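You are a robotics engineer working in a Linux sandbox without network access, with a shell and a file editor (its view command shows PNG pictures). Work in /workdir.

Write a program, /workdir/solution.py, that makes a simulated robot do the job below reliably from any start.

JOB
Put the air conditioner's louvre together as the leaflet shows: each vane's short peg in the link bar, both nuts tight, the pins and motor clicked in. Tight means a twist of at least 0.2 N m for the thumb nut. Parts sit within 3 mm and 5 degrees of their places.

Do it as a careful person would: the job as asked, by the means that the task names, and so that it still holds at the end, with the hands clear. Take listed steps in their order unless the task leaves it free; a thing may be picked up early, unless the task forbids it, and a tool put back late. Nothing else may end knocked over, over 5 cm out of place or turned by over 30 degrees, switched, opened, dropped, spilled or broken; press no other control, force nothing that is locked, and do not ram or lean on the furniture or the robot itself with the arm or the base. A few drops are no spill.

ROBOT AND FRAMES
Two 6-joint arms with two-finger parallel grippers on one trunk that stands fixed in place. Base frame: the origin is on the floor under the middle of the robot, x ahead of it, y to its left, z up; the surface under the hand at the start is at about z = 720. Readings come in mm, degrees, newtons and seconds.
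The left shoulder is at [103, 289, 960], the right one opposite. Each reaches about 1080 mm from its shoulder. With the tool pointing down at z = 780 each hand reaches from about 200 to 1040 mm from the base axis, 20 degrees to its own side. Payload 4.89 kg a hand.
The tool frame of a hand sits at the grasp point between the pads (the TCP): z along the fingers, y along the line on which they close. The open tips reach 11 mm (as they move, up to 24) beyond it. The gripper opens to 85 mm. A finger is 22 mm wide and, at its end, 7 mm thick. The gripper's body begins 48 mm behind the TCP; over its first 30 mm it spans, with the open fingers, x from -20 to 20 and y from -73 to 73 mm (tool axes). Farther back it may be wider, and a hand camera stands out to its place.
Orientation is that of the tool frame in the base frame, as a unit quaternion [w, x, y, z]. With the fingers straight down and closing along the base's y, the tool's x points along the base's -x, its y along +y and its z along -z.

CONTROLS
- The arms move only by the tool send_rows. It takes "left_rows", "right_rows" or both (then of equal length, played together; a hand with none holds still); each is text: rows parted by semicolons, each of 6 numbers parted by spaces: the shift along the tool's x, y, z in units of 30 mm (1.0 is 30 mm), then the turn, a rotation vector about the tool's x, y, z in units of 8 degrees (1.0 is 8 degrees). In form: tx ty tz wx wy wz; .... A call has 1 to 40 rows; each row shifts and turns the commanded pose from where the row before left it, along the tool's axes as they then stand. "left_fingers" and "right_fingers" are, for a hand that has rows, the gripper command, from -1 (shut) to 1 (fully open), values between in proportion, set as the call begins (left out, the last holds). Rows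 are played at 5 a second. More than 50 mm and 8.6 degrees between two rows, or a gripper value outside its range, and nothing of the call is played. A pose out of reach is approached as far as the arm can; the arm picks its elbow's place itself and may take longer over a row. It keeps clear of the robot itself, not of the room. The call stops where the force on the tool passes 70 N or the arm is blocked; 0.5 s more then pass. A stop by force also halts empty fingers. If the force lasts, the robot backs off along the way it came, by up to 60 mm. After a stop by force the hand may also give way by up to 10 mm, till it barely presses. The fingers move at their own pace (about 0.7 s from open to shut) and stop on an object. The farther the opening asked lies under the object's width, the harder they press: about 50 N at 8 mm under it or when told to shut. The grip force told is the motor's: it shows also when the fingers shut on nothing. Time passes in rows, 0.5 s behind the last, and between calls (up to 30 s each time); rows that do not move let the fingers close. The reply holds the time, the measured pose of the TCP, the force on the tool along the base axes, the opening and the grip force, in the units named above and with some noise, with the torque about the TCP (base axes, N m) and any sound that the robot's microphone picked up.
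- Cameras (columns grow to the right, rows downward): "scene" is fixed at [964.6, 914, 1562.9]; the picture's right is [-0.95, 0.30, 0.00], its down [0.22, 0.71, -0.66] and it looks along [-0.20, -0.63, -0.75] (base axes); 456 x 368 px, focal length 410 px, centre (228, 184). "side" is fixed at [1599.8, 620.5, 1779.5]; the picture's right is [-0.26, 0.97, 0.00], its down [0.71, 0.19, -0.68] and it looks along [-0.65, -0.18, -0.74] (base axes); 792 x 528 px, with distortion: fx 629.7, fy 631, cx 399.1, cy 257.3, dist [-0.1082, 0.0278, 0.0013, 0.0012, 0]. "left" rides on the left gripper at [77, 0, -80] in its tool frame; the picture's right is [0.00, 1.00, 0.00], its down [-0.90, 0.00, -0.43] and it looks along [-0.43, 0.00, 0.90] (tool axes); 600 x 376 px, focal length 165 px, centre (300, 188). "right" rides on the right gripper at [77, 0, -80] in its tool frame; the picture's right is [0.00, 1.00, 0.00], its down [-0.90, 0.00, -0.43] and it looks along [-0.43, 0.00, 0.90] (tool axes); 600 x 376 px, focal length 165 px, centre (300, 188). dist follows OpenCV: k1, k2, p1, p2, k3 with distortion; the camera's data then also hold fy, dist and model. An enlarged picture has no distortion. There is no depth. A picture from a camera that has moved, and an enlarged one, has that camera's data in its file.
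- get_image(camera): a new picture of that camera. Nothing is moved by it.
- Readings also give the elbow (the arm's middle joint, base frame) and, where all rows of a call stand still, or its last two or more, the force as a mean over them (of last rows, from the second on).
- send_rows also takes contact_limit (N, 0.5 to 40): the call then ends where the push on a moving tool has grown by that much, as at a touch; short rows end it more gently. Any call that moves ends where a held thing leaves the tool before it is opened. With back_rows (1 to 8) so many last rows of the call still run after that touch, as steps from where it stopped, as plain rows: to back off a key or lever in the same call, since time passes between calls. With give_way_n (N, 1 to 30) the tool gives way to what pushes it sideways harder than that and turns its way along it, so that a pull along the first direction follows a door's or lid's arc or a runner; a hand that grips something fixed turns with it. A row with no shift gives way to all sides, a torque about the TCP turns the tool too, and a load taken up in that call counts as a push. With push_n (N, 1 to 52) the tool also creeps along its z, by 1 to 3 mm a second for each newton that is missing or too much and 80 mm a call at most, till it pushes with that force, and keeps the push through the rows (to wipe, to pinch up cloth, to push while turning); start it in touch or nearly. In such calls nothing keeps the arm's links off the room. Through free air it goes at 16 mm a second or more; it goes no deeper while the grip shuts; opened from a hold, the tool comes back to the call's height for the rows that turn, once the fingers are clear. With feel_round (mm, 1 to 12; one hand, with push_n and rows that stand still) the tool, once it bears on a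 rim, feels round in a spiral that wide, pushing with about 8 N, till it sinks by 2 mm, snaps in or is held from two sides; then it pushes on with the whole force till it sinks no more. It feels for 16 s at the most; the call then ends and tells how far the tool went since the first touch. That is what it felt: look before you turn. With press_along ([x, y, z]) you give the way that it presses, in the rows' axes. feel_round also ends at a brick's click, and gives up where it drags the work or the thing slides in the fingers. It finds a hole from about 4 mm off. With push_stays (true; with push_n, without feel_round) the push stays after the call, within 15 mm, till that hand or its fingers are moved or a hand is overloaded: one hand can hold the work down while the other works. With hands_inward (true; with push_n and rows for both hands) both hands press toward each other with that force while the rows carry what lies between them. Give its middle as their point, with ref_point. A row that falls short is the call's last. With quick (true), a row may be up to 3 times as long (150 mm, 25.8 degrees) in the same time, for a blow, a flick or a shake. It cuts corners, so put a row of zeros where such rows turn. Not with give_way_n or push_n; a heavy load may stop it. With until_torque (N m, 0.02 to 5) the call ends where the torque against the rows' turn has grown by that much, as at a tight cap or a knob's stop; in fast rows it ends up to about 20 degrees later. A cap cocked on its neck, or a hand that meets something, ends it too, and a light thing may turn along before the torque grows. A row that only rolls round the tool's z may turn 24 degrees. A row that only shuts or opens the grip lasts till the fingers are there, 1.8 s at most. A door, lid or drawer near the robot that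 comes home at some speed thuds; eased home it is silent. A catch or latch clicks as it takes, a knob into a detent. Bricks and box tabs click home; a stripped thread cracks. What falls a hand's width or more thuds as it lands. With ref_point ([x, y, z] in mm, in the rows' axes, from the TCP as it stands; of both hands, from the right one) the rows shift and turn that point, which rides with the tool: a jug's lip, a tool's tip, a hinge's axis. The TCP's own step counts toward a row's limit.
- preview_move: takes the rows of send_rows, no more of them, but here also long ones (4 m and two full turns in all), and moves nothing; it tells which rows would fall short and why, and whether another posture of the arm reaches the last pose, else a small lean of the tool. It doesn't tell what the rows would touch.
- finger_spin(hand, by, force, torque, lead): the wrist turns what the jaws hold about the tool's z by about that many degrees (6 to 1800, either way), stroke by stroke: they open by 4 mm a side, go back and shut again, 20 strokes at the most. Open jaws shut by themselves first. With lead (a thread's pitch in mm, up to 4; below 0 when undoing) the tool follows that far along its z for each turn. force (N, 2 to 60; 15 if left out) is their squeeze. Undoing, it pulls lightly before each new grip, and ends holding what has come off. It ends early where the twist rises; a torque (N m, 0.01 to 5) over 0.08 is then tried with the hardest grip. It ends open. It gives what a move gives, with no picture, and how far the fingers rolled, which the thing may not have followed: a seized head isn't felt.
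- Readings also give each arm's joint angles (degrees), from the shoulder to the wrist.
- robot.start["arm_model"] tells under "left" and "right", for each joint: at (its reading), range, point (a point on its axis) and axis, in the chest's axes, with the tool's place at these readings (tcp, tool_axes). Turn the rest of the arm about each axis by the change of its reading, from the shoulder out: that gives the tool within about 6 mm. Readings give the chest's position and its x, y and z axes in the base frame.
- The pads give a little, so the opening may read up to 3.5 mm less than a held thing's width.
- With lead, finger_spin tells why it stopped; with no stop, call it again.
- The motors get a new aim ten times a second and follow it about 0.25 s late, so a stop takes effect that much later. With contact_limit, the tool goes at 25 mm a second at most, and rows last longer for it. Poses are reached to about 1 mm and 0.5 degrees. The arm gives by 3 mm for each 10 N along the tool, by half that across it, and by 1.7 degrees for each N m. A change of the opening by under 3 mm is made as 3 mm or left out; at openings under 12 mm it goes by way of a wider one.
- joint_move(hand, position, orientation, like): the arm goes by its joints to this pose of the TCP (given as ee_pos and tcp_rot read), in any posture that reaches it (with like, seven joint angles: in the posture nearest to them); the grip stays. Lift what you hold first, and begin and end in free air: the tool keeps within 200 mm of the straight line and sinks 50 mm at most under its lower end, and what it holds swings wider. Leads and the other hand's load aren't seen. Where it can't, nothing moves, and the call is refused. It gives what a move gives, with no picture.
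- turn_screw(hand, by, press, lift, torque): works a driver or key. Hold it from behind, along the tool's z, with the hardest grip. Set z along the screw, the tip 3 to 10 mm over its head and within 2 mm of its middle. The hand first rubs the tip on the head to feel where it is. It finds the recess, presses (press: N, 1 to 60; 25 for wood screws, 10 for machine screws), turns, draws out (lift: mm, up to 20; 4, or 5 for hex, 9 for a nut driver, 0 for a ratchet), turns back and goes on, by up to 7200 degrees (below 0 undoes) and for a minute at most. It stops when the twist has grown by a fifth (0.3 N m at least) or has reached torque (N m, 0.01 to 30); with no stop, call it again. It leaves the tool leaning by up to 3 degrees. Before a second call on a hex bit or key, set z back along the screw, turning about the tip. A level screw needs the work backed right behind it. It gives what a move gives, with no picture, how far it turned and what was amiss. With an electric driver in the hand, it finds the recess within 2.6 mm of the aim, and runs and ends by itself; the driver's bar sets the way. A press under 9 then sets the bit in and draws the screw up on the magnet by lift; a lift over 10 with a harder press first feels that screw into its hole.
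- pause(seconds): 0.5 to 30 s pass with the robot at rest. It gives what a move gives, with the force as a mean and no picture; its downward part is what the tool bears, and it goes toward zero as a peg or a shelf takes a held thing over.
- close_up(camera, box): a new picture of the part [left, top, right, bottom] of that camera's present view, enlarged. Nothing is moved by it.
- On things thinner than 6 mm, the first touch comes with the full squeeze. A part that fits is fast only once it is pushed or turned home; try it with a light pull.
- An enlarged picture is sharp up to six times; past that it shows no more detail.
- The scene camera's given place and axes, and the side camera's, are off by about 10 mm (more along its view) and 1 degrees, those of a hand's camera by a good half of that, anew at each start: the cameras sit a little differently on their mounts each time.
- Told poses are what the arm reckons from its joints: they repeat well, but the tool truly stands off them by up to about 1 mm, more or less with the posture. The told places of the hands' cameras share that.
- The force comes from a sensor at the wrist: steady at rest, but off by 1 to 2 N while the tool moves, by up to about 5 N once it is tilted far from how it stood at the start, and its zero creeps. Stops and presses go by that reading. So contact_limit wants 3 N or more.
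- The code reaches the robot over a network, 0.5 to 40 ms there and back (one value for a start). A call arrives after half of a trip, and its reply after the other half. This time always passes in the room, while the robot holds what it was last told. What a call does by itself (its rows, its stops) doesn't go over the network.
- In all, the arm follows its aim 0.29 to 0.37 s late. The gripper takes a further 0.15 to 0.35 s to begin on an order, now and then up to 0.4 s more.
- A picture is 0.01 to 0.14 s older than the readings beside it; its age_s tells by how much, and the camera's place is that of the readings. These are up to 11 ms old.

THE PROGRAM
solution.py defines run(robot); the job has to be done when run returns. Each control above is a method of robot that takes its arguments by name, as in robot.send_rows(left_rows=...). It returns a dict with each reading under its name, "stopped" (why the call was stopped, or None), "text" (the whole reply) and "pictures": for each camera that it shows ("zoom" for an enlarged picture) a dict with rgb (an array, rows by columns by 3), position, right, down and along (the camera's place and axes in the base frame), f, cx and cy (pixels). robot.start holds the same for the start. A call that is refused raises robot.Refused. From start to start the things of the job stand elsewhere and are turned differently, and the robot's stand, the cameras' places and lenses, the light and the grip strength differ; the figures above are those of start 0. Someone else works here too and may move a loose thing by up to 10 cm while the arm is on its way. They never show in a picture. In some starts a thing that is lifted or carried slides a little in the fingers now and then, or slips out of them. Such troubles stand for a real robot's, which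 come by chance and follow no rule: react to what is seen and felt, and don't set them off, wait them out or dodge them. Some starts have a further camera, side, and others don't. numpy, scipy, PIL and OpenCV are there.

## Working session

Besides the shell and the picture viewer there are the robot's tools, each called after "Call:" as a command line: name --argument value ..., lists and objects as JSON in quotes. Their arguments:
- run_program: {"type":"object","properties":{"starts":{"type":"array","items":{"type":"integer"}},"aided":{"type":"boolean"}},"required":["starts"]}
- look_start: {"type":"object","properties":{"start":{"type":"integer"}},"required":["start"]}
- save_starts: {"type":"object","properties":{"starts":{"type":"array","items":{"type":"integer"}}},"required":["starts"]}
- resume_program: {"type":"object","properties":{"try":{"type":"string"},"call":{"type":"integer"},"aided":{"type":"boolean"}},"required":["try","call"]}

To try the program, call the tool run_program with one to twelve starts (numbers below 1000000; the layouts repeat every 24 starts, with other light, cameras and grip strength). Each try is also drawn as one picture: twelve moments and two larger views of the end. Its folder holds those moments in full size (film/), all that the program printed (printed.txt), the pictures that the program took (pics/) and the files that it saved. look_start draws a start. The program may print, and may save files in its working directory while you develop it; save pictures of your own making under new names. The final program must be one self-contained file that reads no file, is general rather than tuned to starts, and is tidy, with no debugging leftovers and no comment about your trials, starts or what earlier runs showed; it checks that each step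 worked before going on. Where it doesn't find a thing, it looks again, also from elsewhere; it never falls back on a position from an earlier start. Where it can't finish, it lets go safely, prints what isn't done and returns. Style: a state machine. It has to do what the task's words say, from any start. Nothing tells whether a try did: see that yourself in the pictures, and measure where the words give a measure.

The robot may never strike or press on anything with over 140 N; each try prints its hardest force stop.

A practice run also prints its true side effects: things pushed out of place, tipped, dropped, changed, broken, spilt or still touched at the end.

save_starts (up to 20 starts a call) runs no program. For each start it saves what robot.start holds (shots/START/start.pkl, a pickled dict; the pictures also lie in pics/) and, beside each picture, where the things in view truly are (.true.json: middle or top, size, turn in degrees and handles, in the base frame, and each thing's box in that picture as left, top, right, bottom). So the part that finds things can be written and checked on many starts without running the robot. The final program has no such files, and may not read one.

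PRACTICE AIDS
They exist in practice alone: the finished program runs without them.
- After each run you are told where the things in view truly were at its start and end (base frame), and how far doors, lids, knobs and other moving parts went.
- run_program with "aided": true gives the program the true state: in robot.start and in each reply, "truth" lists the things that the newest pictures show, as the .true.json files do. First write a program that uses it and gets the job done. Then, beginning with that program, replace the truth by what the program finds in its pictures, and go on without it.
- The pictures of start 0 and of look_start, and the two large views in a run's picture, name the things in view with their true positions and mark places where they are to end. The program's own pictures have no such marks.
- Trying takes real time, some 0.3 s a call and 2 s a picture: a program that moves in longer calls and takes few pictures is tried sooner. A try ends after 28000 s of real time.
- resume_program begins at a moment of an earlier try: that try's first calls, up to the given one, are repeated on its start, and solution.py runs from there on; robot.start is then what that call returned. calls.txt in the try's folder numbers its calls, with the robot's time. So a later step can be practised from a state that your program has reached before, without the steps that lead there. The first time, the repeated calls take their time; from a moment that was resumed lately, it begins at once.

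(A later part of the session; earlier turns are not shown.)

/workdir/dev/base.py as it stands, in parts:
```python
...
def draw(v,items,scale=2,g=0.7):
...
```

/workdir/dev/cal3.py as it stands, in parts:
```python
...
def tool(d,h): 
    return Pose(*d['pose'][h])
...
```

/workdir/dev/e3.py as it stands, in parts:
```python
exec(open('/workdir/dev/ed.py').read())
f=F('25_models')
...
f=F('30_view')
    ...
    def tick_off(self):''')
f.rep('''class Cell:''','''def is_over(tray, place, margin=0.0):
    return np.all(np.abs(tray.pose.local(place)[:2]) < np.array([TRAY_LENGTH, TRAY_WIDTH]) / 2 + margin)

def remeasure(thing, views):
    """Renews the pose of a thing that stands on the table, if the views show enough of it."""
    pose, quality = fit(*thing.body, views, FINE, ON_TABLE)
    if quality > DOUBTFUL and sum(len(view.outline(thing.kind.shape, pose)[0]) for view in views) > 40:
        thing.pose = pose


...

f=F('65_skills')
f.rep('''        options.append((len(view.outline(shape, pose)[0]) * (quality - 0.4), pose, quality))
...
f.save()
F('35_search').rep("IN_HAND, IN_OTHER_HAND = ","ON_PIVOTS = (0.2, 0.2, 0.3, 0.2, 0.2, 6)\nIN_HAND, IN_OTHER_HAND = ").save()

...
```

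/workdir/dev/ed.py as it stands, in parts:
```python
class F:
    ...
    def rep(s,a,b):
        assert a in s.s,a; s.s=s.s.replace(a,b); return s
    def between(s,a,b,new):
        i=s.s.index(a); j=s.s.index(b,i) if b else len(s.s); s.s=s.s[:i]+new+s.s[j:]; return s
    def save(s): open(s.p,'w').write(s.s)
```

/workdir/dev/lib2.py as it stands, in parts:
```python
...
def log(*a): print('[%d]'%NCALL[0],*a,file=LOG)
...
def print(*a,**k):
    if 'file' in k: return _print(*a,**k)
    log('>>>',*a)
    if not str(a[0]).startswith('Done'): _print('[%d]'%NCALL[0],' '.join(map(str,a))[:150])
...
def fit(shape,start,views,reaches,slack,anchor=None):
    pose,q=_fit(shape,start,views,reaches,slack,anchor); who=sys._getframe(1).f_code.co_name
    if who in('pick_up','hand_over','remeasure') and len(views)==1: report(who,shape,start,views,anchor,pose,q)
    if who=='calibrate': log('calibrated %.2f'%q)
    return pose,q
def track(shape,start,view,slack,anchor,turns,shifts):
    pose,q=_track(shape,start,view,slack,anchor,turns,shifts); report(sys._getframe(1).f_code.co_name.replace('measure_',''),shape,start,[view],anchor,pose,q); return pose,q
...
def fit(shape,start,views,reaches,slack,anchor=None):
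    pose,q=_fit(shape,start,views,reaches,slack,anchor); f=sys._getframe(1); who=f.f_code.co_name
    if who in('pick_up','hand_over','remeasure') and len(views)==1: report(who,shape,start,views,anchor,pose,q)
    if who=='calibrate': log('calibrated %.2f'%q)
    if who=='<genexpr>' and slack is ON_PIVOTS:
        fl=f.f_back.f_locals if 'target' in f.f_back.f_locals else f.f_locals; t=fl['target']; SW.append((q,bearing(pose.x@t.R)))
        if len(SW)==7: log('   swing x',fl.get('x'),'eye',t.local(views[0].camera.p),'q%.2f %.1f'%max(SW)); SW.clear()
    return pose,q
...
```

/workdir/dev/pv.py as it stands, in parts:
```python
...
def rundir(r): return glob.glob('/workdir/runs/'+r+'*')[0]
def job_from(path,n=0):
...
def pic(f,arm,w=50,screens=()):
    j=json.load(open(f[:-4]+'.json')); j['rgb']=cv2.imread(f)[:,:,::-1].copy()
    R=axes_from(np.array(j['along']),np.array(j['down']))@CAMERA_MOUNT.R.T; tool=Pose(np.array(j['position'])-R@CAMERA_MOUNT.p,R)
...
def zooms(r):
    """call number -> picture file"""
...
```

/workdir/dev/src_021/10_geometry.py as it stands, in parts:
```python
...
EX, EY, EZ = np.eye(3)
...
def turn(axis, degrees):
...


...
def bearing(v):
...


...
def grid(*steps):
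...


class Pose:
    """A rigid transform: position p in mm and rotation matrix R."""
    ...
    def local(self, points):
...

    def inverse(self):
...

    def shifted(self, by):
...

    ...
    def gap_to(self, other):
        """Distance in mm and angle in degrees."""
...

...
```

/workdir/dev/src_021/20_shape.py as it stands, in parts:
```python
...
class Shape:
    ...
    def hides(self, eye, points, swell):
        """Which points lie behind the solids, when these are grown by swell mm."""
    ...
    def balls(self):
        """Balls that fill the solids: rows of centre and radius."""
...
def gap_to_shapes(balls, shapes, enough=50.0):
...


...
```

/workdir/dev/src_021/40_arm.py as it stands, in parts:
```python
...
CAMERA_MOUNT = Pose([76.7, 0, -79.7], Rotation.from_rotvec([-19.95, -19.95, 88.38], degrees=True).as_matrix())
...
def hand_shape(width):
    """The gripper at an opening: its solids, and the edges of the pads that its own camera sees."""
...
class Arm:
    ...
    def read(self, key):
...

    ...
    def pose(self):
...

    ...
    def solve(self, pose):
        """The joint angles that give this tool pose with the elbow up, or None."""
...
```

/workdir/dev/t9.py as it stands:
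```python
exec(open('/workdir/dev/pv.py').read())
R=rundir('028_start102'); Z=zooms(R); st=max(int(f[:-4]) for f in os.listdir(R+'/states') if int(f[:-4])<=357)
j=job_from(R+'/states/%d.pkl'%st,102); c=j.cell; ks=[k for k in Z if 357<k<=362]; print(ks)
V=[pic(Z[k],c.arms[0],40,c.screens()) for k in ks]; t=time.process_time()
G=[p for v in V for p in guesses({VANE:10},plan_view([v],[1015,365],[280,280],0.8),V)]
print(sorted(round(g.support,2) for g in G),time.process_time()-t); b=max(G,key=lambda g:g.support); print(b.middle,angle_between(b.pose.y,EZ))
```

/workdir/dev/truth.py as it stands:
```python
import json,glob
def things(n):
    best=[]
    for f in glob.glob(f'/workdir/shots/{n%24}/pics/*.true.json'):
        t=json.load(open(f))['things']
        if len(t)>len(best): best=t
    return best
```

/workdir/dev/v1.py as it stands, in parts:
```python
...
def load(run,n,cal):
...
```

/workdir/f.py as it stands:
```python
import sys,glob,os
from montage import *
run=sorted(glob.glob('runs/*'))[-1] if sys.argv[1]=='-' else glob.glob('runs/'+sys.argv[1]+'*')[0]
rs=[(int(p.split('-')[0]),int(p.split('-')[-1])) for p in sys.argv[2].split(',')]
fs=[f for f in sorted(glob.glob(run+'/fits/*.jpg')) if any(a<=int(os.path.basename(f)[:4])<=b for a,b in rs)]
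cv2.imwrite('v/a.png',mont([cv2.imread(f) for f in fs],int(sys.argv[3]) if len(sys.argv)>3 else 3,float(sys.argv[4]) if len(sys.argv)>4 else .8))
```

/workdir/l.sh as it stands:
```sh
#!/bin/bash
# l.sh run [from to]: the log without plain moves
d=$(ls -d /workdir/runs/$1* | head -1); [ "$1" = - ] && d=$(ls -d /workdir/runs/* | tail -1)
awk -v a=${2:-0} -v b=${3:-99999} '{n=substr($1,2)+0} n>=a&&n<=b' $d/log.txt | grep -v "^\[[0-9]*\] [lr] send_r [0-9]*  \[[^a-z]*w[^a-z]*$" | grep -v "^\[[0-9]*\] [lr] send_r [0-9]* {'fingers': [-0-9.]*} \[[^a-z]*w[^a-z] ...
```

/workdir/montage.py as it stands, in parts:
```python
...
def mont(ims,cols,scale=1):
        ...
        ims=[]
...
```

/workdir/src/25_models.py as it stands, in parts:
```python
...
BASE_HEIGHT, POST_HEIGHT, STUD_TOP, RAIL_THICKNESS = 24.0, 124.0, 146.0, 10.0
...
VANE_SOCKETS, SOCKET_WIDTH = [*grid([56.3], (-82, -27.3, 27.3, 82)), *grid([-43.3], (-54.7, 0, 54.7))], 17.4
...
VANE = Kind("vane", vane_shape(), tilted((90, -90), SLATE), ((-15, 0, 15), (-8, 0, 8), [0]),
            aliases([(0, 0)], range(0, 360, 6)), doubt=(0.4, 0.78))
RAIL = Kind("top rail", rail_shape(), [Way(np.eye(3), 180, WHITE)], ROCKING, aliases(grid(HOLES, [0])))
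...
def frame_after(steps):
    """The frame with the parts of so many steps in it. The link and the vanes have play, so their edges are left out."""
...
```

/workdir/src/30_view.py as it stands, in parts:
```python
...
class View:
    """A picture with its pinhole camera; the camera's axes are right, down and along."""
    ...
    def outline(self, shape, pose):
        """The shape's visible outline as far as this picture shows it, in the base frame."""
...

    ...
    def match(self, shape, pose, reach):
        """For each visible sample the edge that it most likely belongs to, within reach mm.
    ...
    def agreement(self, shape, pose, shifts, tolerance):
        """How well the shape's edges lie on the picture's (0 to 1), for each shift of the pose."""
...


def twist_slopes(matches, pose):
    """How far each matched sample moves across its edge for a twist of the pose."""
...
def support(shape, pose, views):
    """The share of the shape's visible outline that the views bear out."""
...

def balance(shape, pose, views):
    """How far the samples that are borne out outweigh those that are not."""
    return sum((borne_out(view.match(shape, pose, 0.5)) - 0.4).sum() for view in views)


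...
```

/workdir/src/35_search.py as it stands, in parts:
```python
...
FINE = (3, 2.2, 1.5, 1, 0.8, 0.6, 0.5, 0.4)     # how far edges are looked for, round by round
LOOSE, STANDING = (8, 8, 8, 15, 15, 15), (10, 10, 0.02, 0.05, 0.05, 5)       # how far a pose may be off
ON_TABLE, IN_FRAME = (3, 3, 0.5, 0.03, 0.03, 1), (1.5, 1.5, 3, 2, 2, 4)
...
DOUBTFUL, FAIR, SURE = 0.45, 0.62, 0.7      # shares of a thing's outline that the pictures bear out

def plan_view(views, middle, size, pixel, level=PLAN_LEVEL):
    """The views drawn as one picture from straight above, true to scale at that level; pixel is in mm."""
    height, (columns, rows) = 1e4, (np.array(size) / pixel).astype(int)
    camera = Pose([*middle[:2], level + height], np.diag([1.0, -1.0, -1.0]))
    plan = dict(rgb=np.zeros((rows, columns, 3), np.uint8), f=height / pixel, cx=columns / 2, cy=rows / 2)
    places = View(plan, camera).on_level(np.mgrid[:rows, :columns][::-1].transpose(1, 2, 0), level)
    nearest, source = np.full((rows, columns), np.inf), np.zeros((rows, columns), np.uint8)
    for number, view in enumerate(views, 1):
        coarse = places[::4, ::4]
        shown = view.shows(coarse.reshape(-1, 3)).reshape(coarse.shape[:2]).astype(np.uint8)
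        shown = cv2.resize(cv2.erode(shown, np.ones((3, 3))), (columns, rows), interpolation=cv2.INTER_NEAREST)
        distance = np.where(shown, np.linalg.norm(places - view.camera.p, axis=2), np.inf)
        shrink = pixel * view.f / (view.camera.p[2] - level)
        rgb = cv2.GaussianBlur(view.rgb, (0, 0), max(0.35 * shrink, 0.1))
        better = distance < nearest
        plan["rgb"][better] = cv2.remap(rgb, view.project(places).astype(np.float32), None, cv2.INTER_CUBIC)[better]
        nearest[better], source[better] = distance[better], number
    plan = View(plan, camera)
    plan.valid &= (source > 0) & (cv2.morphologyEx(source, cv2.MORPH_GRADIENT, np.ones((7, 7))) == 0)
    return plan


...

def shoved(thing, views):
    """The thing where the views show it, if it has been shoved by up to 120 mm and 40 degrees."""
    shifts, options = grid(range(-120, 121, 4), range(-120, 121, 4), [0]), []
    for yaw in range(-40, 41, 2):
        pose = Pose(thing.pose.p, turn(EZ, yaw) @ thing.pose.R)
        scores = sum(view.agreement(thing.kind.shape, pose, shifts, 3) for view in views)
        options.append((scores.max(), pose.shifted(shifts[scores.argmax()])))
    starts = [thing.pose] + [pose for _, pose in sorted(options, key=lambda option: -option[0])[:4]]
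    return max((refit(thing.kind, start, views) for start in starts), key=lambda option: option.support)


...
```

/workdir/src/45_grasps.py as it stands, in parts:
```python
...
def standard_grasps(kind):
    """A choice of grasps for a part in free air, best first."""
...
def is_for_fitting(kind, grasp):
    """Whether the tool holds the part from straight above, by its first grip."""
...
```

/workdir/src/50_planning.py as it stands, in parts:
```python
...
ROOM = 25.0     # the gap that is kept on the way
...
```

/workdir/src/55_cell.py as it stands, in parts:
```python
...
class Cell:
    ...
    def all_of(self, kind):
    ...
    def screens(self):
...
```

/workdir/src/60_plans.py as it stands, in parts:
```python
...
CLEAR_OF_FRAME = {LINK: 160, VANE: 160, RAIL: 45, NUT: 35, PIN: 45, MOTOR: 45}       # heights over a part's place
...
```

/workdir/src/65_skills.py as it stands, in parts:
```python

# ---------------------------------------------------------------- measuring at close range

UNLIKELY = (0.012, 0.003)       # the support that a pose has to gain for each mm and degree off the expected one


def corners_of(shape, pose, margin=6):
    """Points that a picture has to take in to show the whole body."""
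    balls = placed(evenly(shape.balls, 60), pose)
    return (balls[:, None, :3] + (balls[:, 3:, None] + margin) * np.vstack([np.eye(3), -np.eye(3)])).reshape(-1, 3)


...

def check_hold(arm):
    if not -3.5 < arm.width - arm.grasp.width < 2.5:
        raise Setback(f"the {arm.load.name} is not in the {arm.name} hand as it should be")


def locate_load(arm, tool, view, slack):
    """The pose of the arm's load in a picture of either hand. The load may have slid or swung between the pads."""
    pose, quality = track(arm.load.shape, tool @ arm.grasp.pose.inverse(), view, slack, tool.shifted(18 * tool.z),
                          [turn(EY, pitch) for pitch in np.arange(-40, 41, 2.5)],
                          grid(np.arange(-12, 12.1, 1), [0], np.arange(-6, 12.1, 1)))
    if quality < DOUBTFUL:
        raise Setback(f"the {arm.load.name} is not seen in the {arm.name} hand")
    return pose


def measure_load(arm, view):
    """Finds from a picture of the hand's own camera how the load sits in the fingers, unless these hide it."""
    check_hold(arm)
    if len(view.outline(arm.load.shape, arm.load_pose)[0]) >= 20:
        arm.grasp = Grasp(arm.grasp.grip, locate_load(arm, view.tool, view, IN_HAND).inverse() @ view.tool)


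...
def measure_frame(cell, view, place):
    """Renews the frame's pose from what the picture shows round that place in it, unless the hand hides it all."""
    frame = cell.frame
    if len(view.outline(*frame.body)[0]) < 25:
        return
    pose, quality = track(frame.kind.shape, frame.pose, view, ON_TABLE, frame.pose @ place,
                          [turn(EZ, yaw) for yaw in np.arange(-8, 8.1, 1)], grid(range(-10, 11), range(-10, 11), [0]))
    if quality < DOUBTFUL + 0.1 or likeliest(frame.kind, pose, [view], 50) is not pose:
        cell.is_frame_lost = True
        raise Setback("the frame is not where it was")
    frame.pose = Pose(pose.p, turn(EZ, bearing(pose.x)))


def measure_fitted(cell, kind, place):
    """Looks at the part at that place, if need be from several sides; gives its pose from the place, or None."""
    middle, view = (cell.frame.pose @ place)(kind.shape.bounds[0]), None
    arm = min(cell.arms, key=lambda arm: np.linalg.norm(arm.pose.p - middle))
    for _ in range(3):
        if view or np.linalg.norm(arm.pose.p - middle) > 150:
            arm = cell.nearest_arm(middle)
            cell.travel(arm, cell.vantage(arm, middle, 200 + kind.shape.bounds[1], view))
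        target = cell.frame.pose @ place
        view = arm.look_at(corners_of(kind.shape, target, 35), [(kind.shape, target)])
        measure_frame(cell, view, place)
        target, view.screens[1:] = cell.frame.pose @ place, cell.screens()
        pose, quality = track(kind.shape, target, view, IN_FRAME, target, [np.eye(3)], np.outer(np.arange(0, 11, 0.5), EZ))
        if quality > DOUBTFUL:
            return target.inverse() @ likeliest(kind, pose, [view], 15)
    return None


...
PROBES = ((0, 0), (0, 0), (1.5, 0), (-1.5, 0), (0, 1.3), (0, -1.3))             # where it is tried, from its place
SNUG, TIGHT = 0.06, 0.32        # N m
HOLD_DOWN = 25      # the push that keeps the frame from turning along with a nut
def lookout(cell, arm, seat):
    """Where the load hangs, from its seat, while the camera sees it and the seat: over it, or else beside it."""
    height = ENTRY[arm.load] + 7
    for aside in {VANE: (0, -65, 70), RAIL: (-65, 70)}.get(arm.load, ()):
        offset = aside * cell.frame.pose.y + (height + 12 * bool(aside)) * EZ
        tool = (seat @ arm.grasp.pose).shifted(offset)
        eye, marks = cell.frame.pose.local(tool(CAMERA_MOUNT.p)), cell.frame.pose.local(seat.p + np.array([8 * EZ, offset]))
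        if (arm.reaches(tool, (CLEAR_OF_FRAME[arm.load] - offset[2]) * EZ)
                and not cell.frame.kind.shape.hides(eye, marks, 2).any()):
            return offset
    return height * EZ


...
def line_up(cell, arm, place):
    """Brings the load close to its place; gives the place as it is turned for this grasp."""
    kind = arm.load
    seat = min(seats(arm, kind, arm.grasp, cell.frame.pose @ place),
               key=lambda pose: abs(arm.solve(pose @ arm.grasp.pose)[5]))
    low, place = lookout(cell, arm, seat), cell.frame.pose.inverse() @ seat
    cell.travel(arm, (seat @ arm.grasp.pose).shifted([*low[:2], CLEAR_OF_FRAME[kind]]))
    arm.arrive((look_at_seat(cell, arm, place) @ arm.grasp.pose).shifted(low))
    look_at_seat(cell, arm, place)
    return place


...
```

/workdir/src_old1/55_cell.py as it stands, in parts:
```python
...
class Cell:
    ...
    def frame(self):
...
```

```bash
cd /workdir; sed -i '1a import os' dev/t9.py; python3 dev/t9.py; cat > dev/t8.py <<'EOF'
exec(open('/workdir/dev/world.py').read())
fr=frame_after(8).shape; g=[g for g in standard_grasps(RAIL) if is_for_fitting(RAIL,g)][0]; F0=Pose()
for h in (41,60,80,100):
    o=''
    for aside in (-120,-90,-65,70,90,120):
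        seat=Pose([0,0,POST_HEIGHT]); tool=seat@g.pose; tool=tool.shifted(aside*EY+h*EZ); cam=tool@CAMERA_MOUNT
        v=View(dict(rgb=np.zeros((376,600,3),np.uint8),f=165.2,cx=300,cy=188),cam,tool,[(hand_shape(34.0),tool),(RAIL.shape,tool@g.pose.inverse())])
        m=v.match(fr,F0,1); S=twist_slopes(m,F0)[:,[0,1,2,5]]; I=S.T@(S/(m[:,7]**2+.04)[:,None])+np.diag([.1,.1,4,0]); C=np.sqrt(np.diag(np.linalg.inv(I)))
        o+=' | %d: x%.2f y%.2f yaw%.2f'%(aside,C[0],C[1],C[3]*137)
    print(h,o)
EOF
python3 dev/t8.py
```

```text
[360, 362]
[0.0, 0.0, 0.0, 0.0, 0.15, 0.19, 0.21, 0.23, 0.24, 0.24, 0.25, 0.25, 0.27, 0.33, 0.37, 0.37, 0.38, 0.51, 0.87, 0.87] 3.645034283
[1021.54  364.69  737.64] 130.24853910688776
41  | -120: x0.19 y0.25 yaw0.32 | -90: x0.22 y0.47 yaw0.58 | -65: x0.26 y0.55 yaw0.67 | 70: x0.24 y0.48 yaw0.56 | 90: x0.21 y0.29 yaw0.36 | 120: x0.17 y0.22 yaw0.26
60  | -120: x0.19 y0.24 yaw0.30 | -90: x0.22 y0.48 yaw0.58 | -65: x0.26 y0.57 yaw0.67 | 70: x0.25 y0.51 yaw0.58 | 90: x0.21 y0.29 yaw0.36 | 120: x0.17 y0.21 yaw0.26
80  | -120: x0.18 y0.23 yaw0.28 | -90: x0.21 y0.51 yaw0.57 | -65: x0.22 y0.59 yaw0.65 | 70: x0.22 y0.67 yaw0.69 | 90: x0.20 y0.29 yaw0.33 | 120: x0.16 y0.21 yaw0.24
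100  | -120: x0.18 y0.22 yaw0.27 | -90: x0.21 y0.47 yaw0.54 | -65: x0.22 y0.60 yaw0.66 | 70: x0.23 y0.60 yaw0.62 | 90: x0.19 y0.29 yaw0.33 | 120: x0.17 y0.20 yaw0.24
```

```bash
cd /workdir; W=160 ./l.sh 028_start105 326 390 | grep -v "== \(plan\|choose\|take\|recover\)"; python3 f.py 028_start105 327-333,360-363,372 4 0.65
```

```text
[329] inspected [958.77 382.61 729.45] vane 955,377,729/90 q92
[329] pick left grip2 slant 89 tips [3.8 1.1 -12.8] lean 0 open 14 cost 56 [955.04 377.19 729.96] cpu 1.9
[331] fit pick_up vane q0.90 d [-0.08 0.12 -0.05] [0.28 -0.22 0.04]
[333] l send_r 10 {cl: 4.0} [979.4 435.6 766.5] w13.5 F [-0.7 -0.5 1.3] STOP row 7 touch; the comman 
[334] >>> Setback: the fingers did not get down to the vane
[338] inspected [955.04 377.19 729.96] vane 954,377,730/89 q91
[338] pick none cpu 1.4
[338] == make_room step 7 t708
[338] pick none cpu 1.4
[341] l send_r 21 {cl: 4.0} [954.5 378. 758.6] w9.6 F [-0.4 -0.3 1.1] STOP row 17 touch; the comma 
[343] l send_r 13 {cl: 15} [970.5 351.5 756.5] w9.6 F [-0.8 -0.3 0.1] 
[349] inspected [969.88 351.3 730.07] vane 955,377,729/89 q95
[349] pick none cpu 1.4
[349] == make_room step 7 t733
[349] pick none cpu 1.4
[352] l send_r 20 {cl: 4.0} [939.6 346.2 758.5] w9.6 F [-0.4 -0.8 0.9] STOP row 17 touch; the comma 
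[354] l send_r 12 {cl: 15} [954. 319.5 757.2] w9.6 F [-0.3 -0.2 -0.1] 
[360] inspected [970.28 351.34 729.3 ] vane 955,375,730/89 q90
[360] pick left grip2 slant 75 tips [1.9 0.5 -15.1] lean 14 open 14 cost 68 [955.02 375.49 730.34] cpu 1.7
[362] fit pick_up vane q0.92 d [0.32 0.32 0.04] [0.42 -0. 0.22]
[364] l send_r 10 {cl: 4.0} [977.5 428.2 763. ] w14.5 F [-0.8 -0.9 1.5] STOP row 9 touch; the comman 
[365] >>> Setback: the fingers did not get down to the vane
[369] inspected [955.02 375.49 730.34] vane 954,375,729/89 q91
[369] pick left grip2 slant 75 tips [1.9 0.5 -15.1] lean 14 open 14 cost 83 [954.95 375.54 729.88] cpu 1.6
[371] fit pick_up vane q0.96 d [0.37 0.25 0.05] [0.5 0.42 0.17]
[373] l send_r 10 {cl: 4.0} [977.2 428.2 762.4] w14.5 F [-1. -0.9 1.4] STOP row 9 touch; the comman 
[374] >>> Setback: the fingers did not get down to the vane
[374] == survey step 7 t784
```

View /workdir/v/a.png

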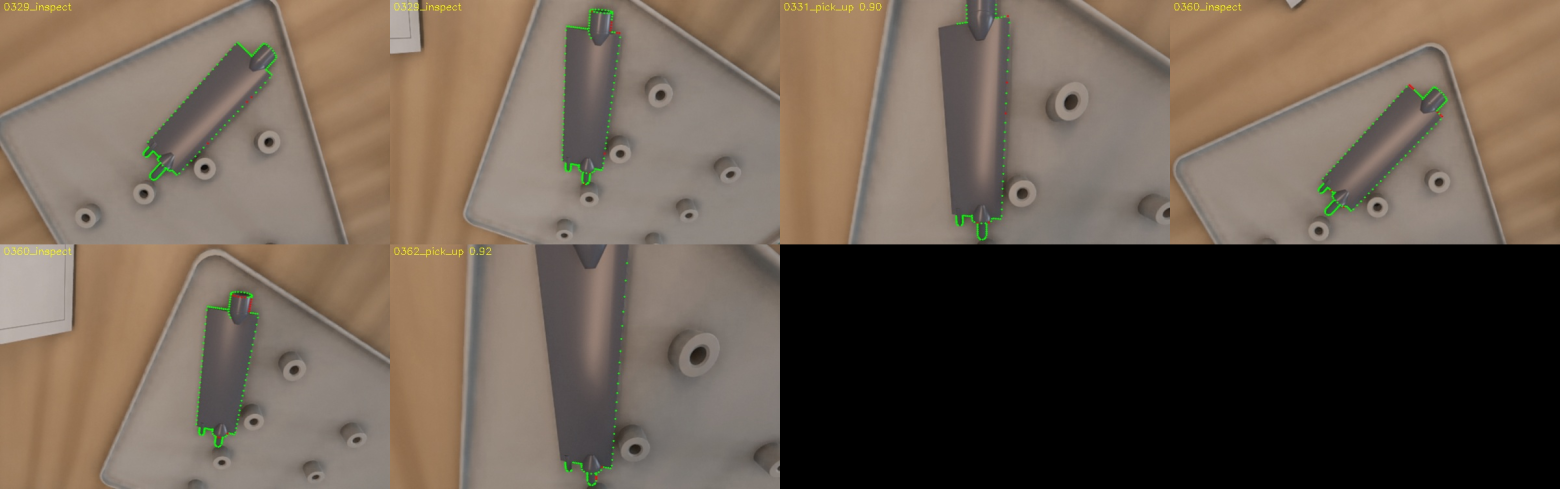

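```bash
cd /workdir; cat /tmp/bash_jobs.1000/03ea0a4d6d1c/stdout | tail -24; W=160 ./l.sh 028_start105 375 420 | grep -v "== \(plan\|choose\|take\|recover\)" | head -20; cat > dev/t10.py <<'EOF'
exec(open('/workdir/dev/pv.py').read())
import os
R=rundir('028_start105'); Z=zooms(R); S=sorted(int(f[:-4]) for f in os.listdir(R+'/states')); print([s for s in S if 320<s<380])
j=job_from(R+'/states/334.pkl',105); c=j.cell; ims=[]
for k in (327,329,331):
    if k in Z:
        v=pic(Z[k],c.arms[0],14,c.screens()); ims.append(draw(v,[c.trays[1].body,c.all_of(VANE)[0].body],1.3))
cv2.imwrite('v/a.png',mont(ims,2,1))
t=c.all_of(VANE)[0]; print([np.round(t.pose.local(c.trays[1].pose([*s,21])),1) for s in VANE_SOCKETS]); print(c.trays[1].pose.p)
print(t.pose.local(np.array([979.4,435.6,766.5])))
EOF
python3 dev/t10.py
```

```text
72 cpu15	va:81,80,80,74,50	cpu28	va:81,80,80,74,54,51!,48
73 cpu13	va:92,89,88,80,61	cpu28	va:92,89,88,80,69
74 cpu15	va:85,84,83,83,82,57,55	cpu32	va:85,84,83,83,82,60,54
75 cpu16	va:87,85,83,83,81,67	cpu26	va:87,85,83,83,81,67,46!
76 cpu14	va:87,77,77,75,56,48	cpu33	va:87,78,77,76,67,60
77 cpu15	va:91,89,85,80,72,56!,48!	cpu27	va:91,89,85,80,73,65,56!
78 cpu14	va:89,87,85,52,47!,46!	cpu27	va:89,87,85,54,48!
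79 cpu14	va:92,91,90,88,83,48!,48!	cpu33	va:92,91,90,88,83,54!,51!
80 cpu12	va:91,91,84,83,80,78,64	cpu33	va:91,91,84,83,80,78,64
81 cpu15	va:86,83,73,50,47!	cpu29	va:86,83,73,50,49!,47!,45!
82 cpu13	va:93,88,85,83,79	cpu36	va:93,88,85,83,79,46!
83 cpu13	va:91,89,87,85,84,83,62	cpu33	va:91,91,89,87,85,84,83
84 cpu13	va:86,84,83,71,51,50!,49!	cpu27	va:86,84,83,83,52,47!
85 cpu15	va:95,91,87,87,83,81,80	cpu32	va:95,91,87,87,83,81,80
86 cpu14	va:92,86,86,86,84,80,55	cpu31	va:92,86,86,86,84,80,54
87 cpu14	va:86,84,82,81,79,76,68	cpu33	va:86,84,82,81,79,76,69
88 cpu13	va:92,83,83,65,53!,49,47!	cpu28	va:92,83,83,70,57!,54!,49
89 cpu15	va:93,92,88,84,82,77,60	cpu35	va:93,92,88,84,82,77,69
90 cpu16	va:84,67,57,52!	cpu32	va:84,72,57,55!
91 cpu14	va:92,91,90,88,85,55,47!	cpu31	va:92,91,90,88,85,55,45!
92 cpu12	va:93,92,90,89,87,87,86	cpu32	va:93,92,90,89,87,87,86
93 cpu14	va:94,91,89,88,86,84,82	cpu32	va:94,91,89,88,86,84,82
94 cpu15	va:89,89,82,80,62,47	cpu37	va:89,89,82,80,76,62
95 cpu14	va:92,90,88,86,85,77	cpu39	va:92,90,88,86,85,82,50!
[392] survey frame [736.76 244.45 743.63] -76.2 frame 736,244,806/0 q68; tray 506,33,729/0 q76; tray 925,477,728/0 q72; vane 954,375,729/89 q79; rail 568,94,741
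[396] inspected [954.71 375.67 729.37] vane 955,375,730/90 q89
[396] pick none cpu 1.5
[396] == make_room step 7 t838
[396] pick none cpu 1.4
[399] l send_r 20 {cl: 4.0} [974.7 406.6 763.7] w10.6 F [-0.5 -0.3 0.9] STOP row 17 touch; the comma 
[401] l send_r 12 {cl: 15} [982. 378.4 762. ] w10.6 F [-0.2 0.1 0.2] 
[407] inspected [963.1 346.41 730.21] vane 954,375,729/90 q91
[407] pick left grip1 slant 105 tips [0.9 0.3 124.5] lean 14 open 28 cost 47 [954.99 375.56 729.99] cpu 1.4
[409] fit pick_up vane q0.89 d [0.75 0.17 -0.03] [-0.07 0.28 0.19]
[411] l send_r 10 {cl: 4.0} [919.8 317.7 754.3] w28.4 F [-0.3 0.2 0.1] 
[413] l send_r 4 {cl: 20} [919.7 317.5 774.1] w13.9 F [-0.9 -0.6 -1. ] 
[415] == carry step 7 t881 left grip1 slant 104 tips [0.9 -0.6 124.9]
[419] fit locate_load vane q0.91 d [0.79 1.15 -1.05] [-0.93 -0.21 -0.62]
[325, 334, 345, 356, 365, 374]
[array([  1.7, -48.4,  68.5]), array([ -3.3, -29.4,  17.4]), array([ -8.4, -10.4, -33.5]), array([-13.4,   8.5, -84.6]), array([  24.7, -128.3,    7.2]), array([  19.7, -109.3,  -43.8]), array([ 14.7, -90.3, -94.9])]
[924.88 481.34 721.74]
[-33.29 -10.11 -12.93]
```

View /workdir/v/a.png

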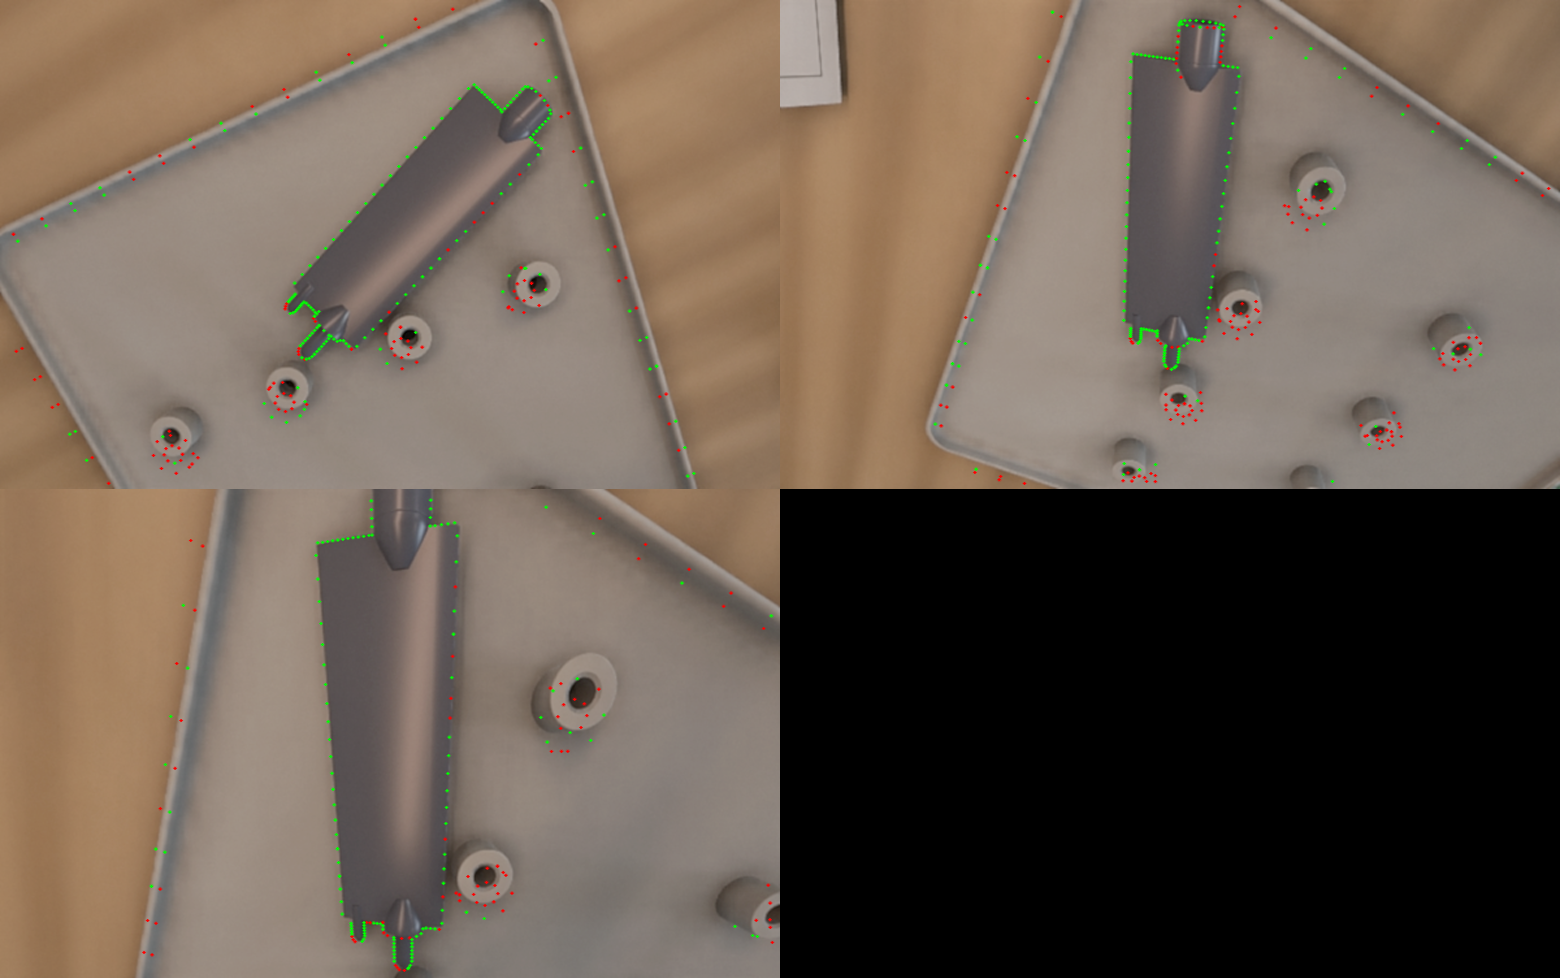

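```bash
cd /workdir; cat > /tmp/e.py <<'EOF'
exec(open('/workdir/dev/ed.py').read())
f=F('65_skills')
f.between('UNLIKELY = (','def corners_of','').between('def track(','def check_hold','')
f.rep('''# ---------------------------------------------------------------- measuring at close range

def corners_of''','''# ---------------------------------------------------------------- measuring at close range

def corners_of''')
f.rep('tool @ arm.grasp.pose.inverse(), view, slack, tool.shifted','tool @ arm.grasp.pose.inverse(), [view], slack, tool.shifted')
f.rep('track(frame.kind.shape, frame.pose, view, ON_TABLE,','track(frame.kind.shape, frame.pose, [view], ON_TABLE,')
f.rep('track(kind.shape, target, view, IN_FRAME,','track(kind.shape, target, [view], IN_FRAME,')
f.rep('''    for aside in {VANE: (0, -65, 70), RAIL: (-65, 70)}.get(arm.load, ()):
        offset = aside * cell.frame.pose.y + (height + 12 * bool(aside)) * EZ
''','''    for aside, rise in LOOKOUTS.get(arm.load, ()):
        offset = aside * cell.frame.pose.y + (height + rise) * EZ
''').rep('''                and not cell.frame.kind.shape.hides(eye, marks, 2).any()):''','''                and gap_to_shapes(arm.balls(arm.solve(tool)), cell.surroundings) > ROOM
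                and not cell.frame.kind.shape.hides(eye, marks, 2).any()):''')
f.rep('SNUG, TIGHT =','LOOKOUTS = {VANE: ((0, 0), (-65, 12), (70, 12)), RAIL: ((120, 50), (-120, 50), (70, 12), (-65, 12))}     # aside, up\nSNUG, TIGHT =')
f.rep('[*low[:2], CLEAR_OF_FRAME[kind]]','[*low[:2], max(low[2], CLEAR_OF_FRAME[kind])]').save()
F('35_search').rep('''def shoved(thing, views):''','''def track(shape, expected, views, slack, anchor, turns, shifts):
    """The pose of a body that may have turned and shifted about the anchor from where it is expected, and its support."""
    starts = []
    for rotation in turns:
        start = anchor @ Pose(R=rotation) @ anchor.inverse() @ expected
        scores = sum(view.agreement(shape, start, shifts @ anchor.R.T, 3) for view in views)
        starts.append((scores.max(), start.shifted(anchor.R @ shifts[scores.argmax()])))
    options = []
    for start in [expected] + [start for _, start in sorted(starts, key=lambda entry: -entry[0])[:3]]:
        pose, quality = fit(shape, start, views, FINE, slack, anchor)
        quality -= np.dot(anchor.gap_to(pose @ expected.inverse() @ anchor), UNLIKELY)
        options.append((pose, quality, samples_seen(shape, pose, views)))
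    plenty = 0.6 * max(count for *_, count in options) + 1      # a pose that hides most of the body proves little
    return max(options, key=lambda option: option[1] * min(option[2] / plenty, 1))[:2]


def remeasure(thing, views):
    """Renews the pose of a thing that stands on the table, if the views show enough of it."""
    if samples_seen(*thing.body, views) > 40:
        pose, quality = track(*thing.body, views, STANDING, thing.pose, [turn(EZ, yaw) for yaw in range(-5, 6)], NUDGES)
        if quality > DOUBTFUL:
            thing.pose = pose


def shoved(thing, views):''').rep('''

def plan_view''','''UNLIKELY = (0.012, 0.003)       # the support that a pose has to gain for each mm and degree off the expected one
NUDGES = grid(range(-10, 11), range(-10, 11), [0])


def plan_view''').save()
F('55_cell').between('def remeasure','class Cell','').save()
F('30_view').rep('''def balance(shape''','''def samples_seen(shape, pose, views):
    return sum(len(view.outline(shape, pose)[0]) for view in views)


def balance(shape''').save()
F('65_skills').rep('len(view.outline(arm.load.shape, arm.load_pose)[0]) >= 20','samples_seen(arm.load.shape, arm.load_pose, [view]) >= 20').rep('len(view.outline(*frame.body)[0]) < 25','samples_seen(*frame.body, [view]) < 25').rep('''    pose, quality = track(frame.kind.shape, frame.pose, [view], ON_TABLE, frame.pose @ place,
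                          [turn(EZ, yaw) for yaw in np.arange(-8, 8.1, 1)], grid(range(-10, 11), range(-10, 11), [0]))''','''    turns = [turn(EZ, yaw) for yaw in range(-8, 9)]
    pose, quality = track(*frame.body, [view], ON_TABLE, frame.pose @ place, turns, NUDGES)''').save()
EOF
python3 /tmp/e.py; sed -i 's/^def track(shape,start,view,slack/def track(shape,start,views,slack/; s/_track(shape,start,view,slack,anchor,turns,shifts); report(sys._getframe(1).f_code.co_name.replace(.measure_.,..),shape,start,\[view\],anchor,pose,q)/_track(shape,start,views,slack,anchor,turns,shifts); who=sys._getframe(1).f_code.co_name.replace("measure_",""); (len(views)==1 or start.gap_to(pose)[0]>2) and report(who,shape,start,views,anchor,pose,q)/' dev/lib2.py; grep -n -A1 "^def track" dev/lib2.py; sed -n 1,16p src/35_search.py; sed -n 1,10p src/65_skills.py; ./build.sh; cat > dev/t11.py <<'EOF'
exec(open('/workdir/dev/pv.py').read())
import os,re
# replay the inspections of a run: old estimates against remeasured ones
for name in ('028_start105','028_start102'):
    R=rundir(name); Z=zooms(R); S=sorted(int(f[:-4]) for f in os.listdir(R+'/states')); log=open(R+'/log.txt').read(); T=None
    for m in re.finditer(r'^\[(\d+)\] inspected',log,re.M):
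        n=int(m.group(1)); j=job_from(R+'/states/%d.pkl'%max(s for s in S if s<n-2),0); c=j.cell
        if n>430: break
        arm=c.arms[re.findall(r'^\[\d+\] ([lr]) send',log[:m.start()],re.M)[-1]=='r']
        V=[pic(Z[k],arm,40,c.screens()) for k in sorted(k for k in Z if k<=n)[-2:]]; o='%d '%n; t=time.process_time()
        T=T or [c.frame,*c.trays]
        for th,old in zip(T,[c.frame,*c.trays]):
            if th is T[0]: th.pose,th.kind=old.pose,old.kind
            k=samples_seen(*th.body,V)
            if k>40:
                remeasure(th,V); o+='| %s n%d q%.2f>%.2f %s %.1f '%(th.kind.name[:5],k,support(*old.body,V),support(*th.body,V),np.round(th.pose.p,1),bearing(th.pose.x))
        print(o,'cpu %.1f'%(time.process_time()-t))
EOF
python3 dev/t11.py
```

```text
42:def track(shape,start,views,slack,anchor,turns,shifts):
43-    pose,q=_track(shape,start,views,slack,anchor,turns,shifts); who=sys._getframe(1).f_code.co_name.replace("measure_",""); (len(views)==1 or start.gap_to(pose)[0]>2) and report(who,shape,start,views,anchor,pose,q); return pose,q


# ---------------------------------------------------------------- finding things on the table

PLAN_LEVEL = TABLE + 16
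FINE = (3, 2.2, 1.5, 1, 0.8, 0.6, 0.5, 0.4)     # how far edges are looked for, round by round
LOOSE, STANDING = (8, 8, 8, 15, 15, 15), (10, 10, 0.02, 0.05, 0.05, 5)       # how far a pose may be off
ON_TABLE, IN_FRAME = (3, 3, 0.5, 0.03, 0.03, 1), (1.5, 1.5, 3, 2, 2, 4)
ON_PIVOTS = (0.2, 0.2, 0.3, 0.2, 0.2, 6)
IN_HAND, IN_OTHER_HAND = (4, 0.5, 4, 5, 10, 5), (1, 1, 1, 1.5, 1.5, 1.5)
DOUBTFUL, FAIR, SURE = 0.45, 0.62, 0.7      # shares of a thing's outline that the pictures bear out
UNLIKELY = (0.012, 0.003)       # the support that a pose has to gain for each mm and degree off the expected one
NUDGES = grid(range(-10, 11), range(-10, 11), [0])


def plan_view(views, middle, size, pixel, level=PLAN_LEVEL):


# ---------------------------------------------------------------- measuring at close range

def corners_of(shape, pose, margin=6):
    """Points that a picture has to take in to show the whole body."""
    balls = placed(evenly(shape.balls, 60), pose)
    return (balls[:, None, :3] + (balls[:, 3:, None] + margin) * np.vstack([np.eye(3), -np.eye(3)])).reshape(-1, 3)


28 | parts n492 q0.79>0.79 [505.6  34.2 720. ] -45.0  cpu 0.4
50 | frame n115 q0.72>0.87 [735.8 244.1 743.6] -76.5 | vane  n164 q0.32>0.63 [964.5 478.8 720. ] -48.5  cpu 0.5
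96 | frame n207 q0.94>0.94 [737.  244.3 743.5] -76.0 | vane  n112 q0.74>0.76 [965.3 478.5 720. ] -48.5  cpu 0.5
140 | vane  n301 q0.50>0.59 [964.8 478.9 720. ] -48.3  cpu 0.3
184 | vane  n279 q0.67>0.60 [964.7 478.9 720. ] -48.3  cpu 0.3
228 | vane  n324 q0.59>0.67 [964.4 478.4 720. ] -48.4  cpu 0.3
272 | vane  n216 q0.34>0.64 [966.4 480.  720. ] -48.4  cpu 0.3
316 | vane  n309 q0.31>0.68 [964.3 479.1 720. ] -48.4  cpu 0.3
329 | vane  n304 q0.27>0.09 [964.3 479.1 720. ] -48.4  cpu 0.3
338 | vane  n320 q0.27>0.10 [964.3 479.1 720. ] -48.4  cpu 0.3
349 | vane  n268 q0.29>0.10 [964.3 479.1 720. ] -48.4  cpu 0.3
360 | vane  n265 q0.25>0.08 [964.3 479.1 720. ] -48.4  cpu 0.3
369 | vane  n323 q0.27>0.11 [964.3 479.1 720. ] -48.4  cpu 0.3
396 | vane  n251 q0.58>0.08 [964.3 479.1 720. ] -48.4  cpu 0.3
407 | vane  n251 q0.30>0.09 [964.3 479.1 720. ] -48.4  cpu 0.3
29 | frame n98 q0.99>0.99 [725.8 146.6 744. ] 106.3 | parts n528 q0.81>0.81 [507.4 -35.3 720. ] -45.0  cpu 0.6
52 | vane  n80 q0.36>0.84 [945.6 411.7 720. ] -49.4  cpu 0.3
86 | vane  n214 q0.48>0.51 [947.6 409.6 720. ] -49.1  cpu 0.3
120 | vane  n174 q0.55>0.56 [949.3 410.5 720. ] -49.0  cpu 0.3
156 | vane  n319 q0.33>0.57 [948.4 408.6 720. ] -49.4  cpu 0.3
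200 | vane  n254 q0.36>0.60 [949.2 409.4 720. ] -49.6  cpu 0.3
246 | vane  n331 q0.55>0.58 [949.5 410.1 720. ] -49.4  cpu 0.3
290 | vane  n342 q0.59>0.58 [949.7 410.  720. ] -49.4  cpu 0.3
294 | vane  n192 q0.66>0.63 [949.5 409.9 720. ] -49.5  cpu 0.3
298 | vane  n317 q0.62>0.58 [949.  409.2 720. ] -49.5  cpu 0.3
302 | vane  n186 q0.40>0.73 [947.4 408.4 720. ] -49.2  cpu 0.3
306 | vane  n347 q0.41>0.65 [947.7 408.6 720. ] -49.4  cpu 0.3
310 | vane  n171 q0.72>0.61 [948.4 410.1 720. ] -49.5  cpu 0.3
314 | vane  n179 q0.53>0.67 [947.4 409.4 720. ] -49.3  cpu 0.3
318 | frame n253 q0.87>0.90 [727.3 146.1 744.1] 106.3 | vane  n61 q0.32>0.82 [948.4 408.4 720. ] -49.5  cpu 0.6
322 | frame n180 q0.74>0.92 [727.2 146.1 744.1] 106.1  cpu 0.5
326 | frame n218 q0.74>0.80 [727.4 146.1 744.1] 106.2  cpu 0.4
330 | frame n233 q0.85>0.93 [726.9 145.8 744.1] 106.3 | parts n84 q0.66>0.89 [511.  -36.2 720. ] -45.0  cpu 0.7
335 | parts n200 q0.74>0.80 [507.8 -35.3 720. ] -45.1  cpu 0.3
340 | frame n72 q0.95>0.97 [727.  145.8 744.1] 106.3 | parts n150 q0.49>0.66 [508.4 -36.8 720. ] -45.0  cpu 0.6
344 | parts n122 q0.47>0.62 [508.4 -37.  720. ] -44.9  cpu 0.3
349 | parts n275 q0.66>0.79 [508.  -35.5 720. ] -45.2  cpu 0.3
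353 | parts n361 q0.78>0.87 [507.4 -35.3 720. ] -45.0  cpu 0.3
357 | parts n207 q0.76>0.89 [507.4 -35.5 720. ] -45.2  cpu 0.3
362 | vane  n317 q0.51>0.62 [947.4 408.5 720. ] -49.4  cpu 0.3
400 | parts n256 q0.44>0.93 [508.5 -36.5 720. ] -45.1  cpu 0.3
```

```bash
cd /workdir; cat > dev/t12.py <<'EOF'
exec(open('/workdir/dev/pv.py').read())
import os,re
ims=[]
for name,n in (('028_start105',316),('028_start102',362)):
    R=rundir(name); Z=zooms(R); S=sorted(int(f[:-4]) for f in os.listdir(R+'/states'))
    j=job_from(R+'/states/%d.pkl'%max(s for s in S if s<n-2),0); c=j.cell; th=c.trays[1]; th.pose=Pose([*th.pose.p[:2],720],turn(EZ,bearing(th.pose.x)))
    V=[pic(Z[k],c.arms[0],40,c.screens()) for k in sorted(k for k in Z if k<=n)[-2:]]; remeasure(th,V)
    ims+=[draw(v,[th.body],1.4) for v in V]
cv2.imwrite('v/a.png',mont(ims,2,1))
EOF
python3 dev/t12.py; cat shots/0/*right.true.json | python3 -c "
import json,sys
d=json.load(sys.stdin); print([ (t.get('name'),t.get('size')) for t in (d if isinstance(d,list) else d.get('things',[]))][:30])" 2>&1 | cut -c1-600; sed -n 1,110p src/20_shape.py
```

```text
Traceback (most recent call last):
  File "<string>", line 3, in <module>
    d=json.load(sys.stdin); print([ (t.get('name'),t.get('size')) for t in (d if isinstance(d,list) else d.get('things',[]))][:30])
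json.decoder.JSONDecodeError: Expecting value: line 1 column 1 (char 0)


# ---------------------------------------------------------------- shapes

def spread(a, b, step):
    """Shares from 0 to 1 that sample the way from a to b about every step."""
    count = max(1, int(round(np.linalg.norm(np.subtract(b, a)) / step)))
    return (np.arange(count) + 0.5) / count


class Shape:
    """A rigid thing as edges that a camera can see and as solids that hide and obstruct.

    An edge sample has a place, a direction, the normals of its two faces, a shade (the direction toward its darker
    side where that is known, else zero) and the radius by which it is rounded off."""

    def __init__(self, grain=6.0):
        self.grain = grain                  # the least spacing of the balls that fill it
        self.edges = np.zeros((0, 6, 3))
        self.rounds = np.zeros((0, 6))      # centre x, y, z, radius, slope, side
        self.boxes = np.zeros((0, 2, 3))    # middle, half size
        self.rods = np.zeros((0, 5))        # middle x, y, z, radius, half length

    def add_edges(self, *columns):
        columns = np.broadcast_arrays(*(np.asarray(c, float) for c in columns))
        self.edges = np.concatenate([self.edges, np.stack(columns, 1)])

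    def line(self, a, b, face, other_face, step, shade=(0, 0, 0)):
        a, b = np.array(a, float), np.array(b, float)
        places = a + np.outer(spread(a, b, step), b - a)
        self.add_edges(places, unit(b - a), face, other_face, shade, 0)

    def ring(self, centre, radius, up, count=24, hole=False, rounding=0.0):
        """The rim of a flat face that looks along up * z, or of a hole in that face."""
        angles = (np.arange(count) + 0.5) * 2 * np.pi / count
        out = np.column_stack([np.cos(angles), np.sin(angles), 0 * angles])
        self.add_edges(np.add(centre, radius * out), np.cross(EZ, out), up * EZ,
                       up * EZ if hole else out, -out * hole, rounding)

    def solid(self, low, high):
        low, high = np.array(low, float), np.array(high, float)
        self.boxes = np.concatenate([self.boxes, [[(low + high) / 2, (high - low) / 2]]])

    def rod(self, low, high, radius, at=(0, 0)):
        self.rods = np.vstack([self.rods, [*at, (low + high) / 2, radius, (high - low) / 2]])

    def block(self, low, high, step, bottom=True, solid=True):
        if solid:
            self.solid(low, high)
        ends = np.array([low, high], float)
        for along in range(3):
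            i, j = (along + 1) % 3, (along + 2) % 3
            for side_i, side_j in itertools.product((0, 1), repeat=2):
                a, b = ends.copy()
                a[i] = b[i] = ends[side_i, i]
                a[j] = b[j] = ends[side_j, j]
                if bottom or b[2] > ends[0, 2]:
                    self.line(a, b, np.eye(3)[i] * (2 * side_i - 1), np.eye(3)[j] * (2 * side_j - 1), step)

    def lathe(self, profile, step, at=(0, 0), solid=True):
        """A turned surface round the z axis through at; the profile is pairs of z and radius."""
        for (z0, r0), (z1, r1) in zip(profile, profile[1:]):
            for share, side in itertools.product(spread([z0, r0], [z1, r1], step), (-1, 1)):
                row = [*at, z0 + share * (z1 - z0), r0 + share * (r1 - r0), (r1 - r0) / (z1 - z0), side]
                self.rounds = np.vstack([self.rounds, row])
            if solid:
                self.rod(z0, z1, min(r0, r1), at)

    def include(self, other, at, outlined=True):
        """Takes in another shape, shifted by at: its solids, and its edges too if it is outlined."""
        def shifted(rows):
            rows = rows.copy()
            rows.reshape(len(rows), np.prod(rows.shape[1:]))[:, :3] += at
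            return rows

        for name in ("boxes", "rods", "edges", "rounds")[:4 if outlined else 2]:
            setattr(self, name, np.concatenate([getattr(self, name), shifted(getattr(other, name))]))

    def outline(self, eye):
        """For all samples the place, how far rounding moves it, the direction, the shade and whether it faces the eye.

        A rounded edge shows only where it is a silhouette."""
        places, directions, face, other_face, shades, roundings = self.edges.transpose(1, 0, 2)
        sight, corner = unit(eye - places), face + other_face
        cosines = np.array([(sight * face).sum(1), (sight * other_face).sum(1)])
        facing = (cosines.max(0) > 0.08) & ((cosines.min(0) < 0) | (roundings[:, 0] == 0))
        normals = unit(np.cross(directions, sight))
        insets = roundings * (normals * np.sign((normals * corner).sum(1, keepdims=True)) - corner)
        centres, (radii, slopes, sides) = self.rounds[:, :3], self.rounds[:, 3:].T
        to_eye = eye - centres
        cosine = (radii + slopes * to_eye[:, 2]) / np.maximum(np.hypot(to_eye[:, 0], to_eye[:, 1]), 1e-6)
        angles = np.arctan2(to_eye[:, 1], to_eye[:, 0]) + sides * np.arccos(np.clip(cosine, -1, 1))
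        out = np.column_stack([np.cos(angles), np.sin(angles), 0 * angles])
        return (np.vstack([places, centres + radii[:, None] * out]),
                np.vstack([insets, 0 * out]),
                np.vstack([directions, unit(EZ + slopes[:, None] * out)]),
                np.vstack([shades, 0 * out]),
                np.r_[facing, np.abs(cosine) < 0.95])

    def visible_outline(self, eye):
        """The samples that the eye sees: places, the directions across them, and their shades (-1, 0, 1)."""
        places, insets, directions, shades, seen = self.outline(eye)
        across = np.cross(directions, unit(places - eye))
        seen &= np.linalg.norm(across, axis=1) > 0.15
        seen[seen] = ~self.hides(eye, places[seen], -0.25)
        across = unit(across[seen])
        return (places + insets)[seen], across, np.sign((across * shades[seen]).sum(1))

    def hides(self, eye, points, swell):
        """Which points lie behind the solids, when these are grown by swell mm."""cat: 'shots/0/*right.true.json': No such file or directory
```

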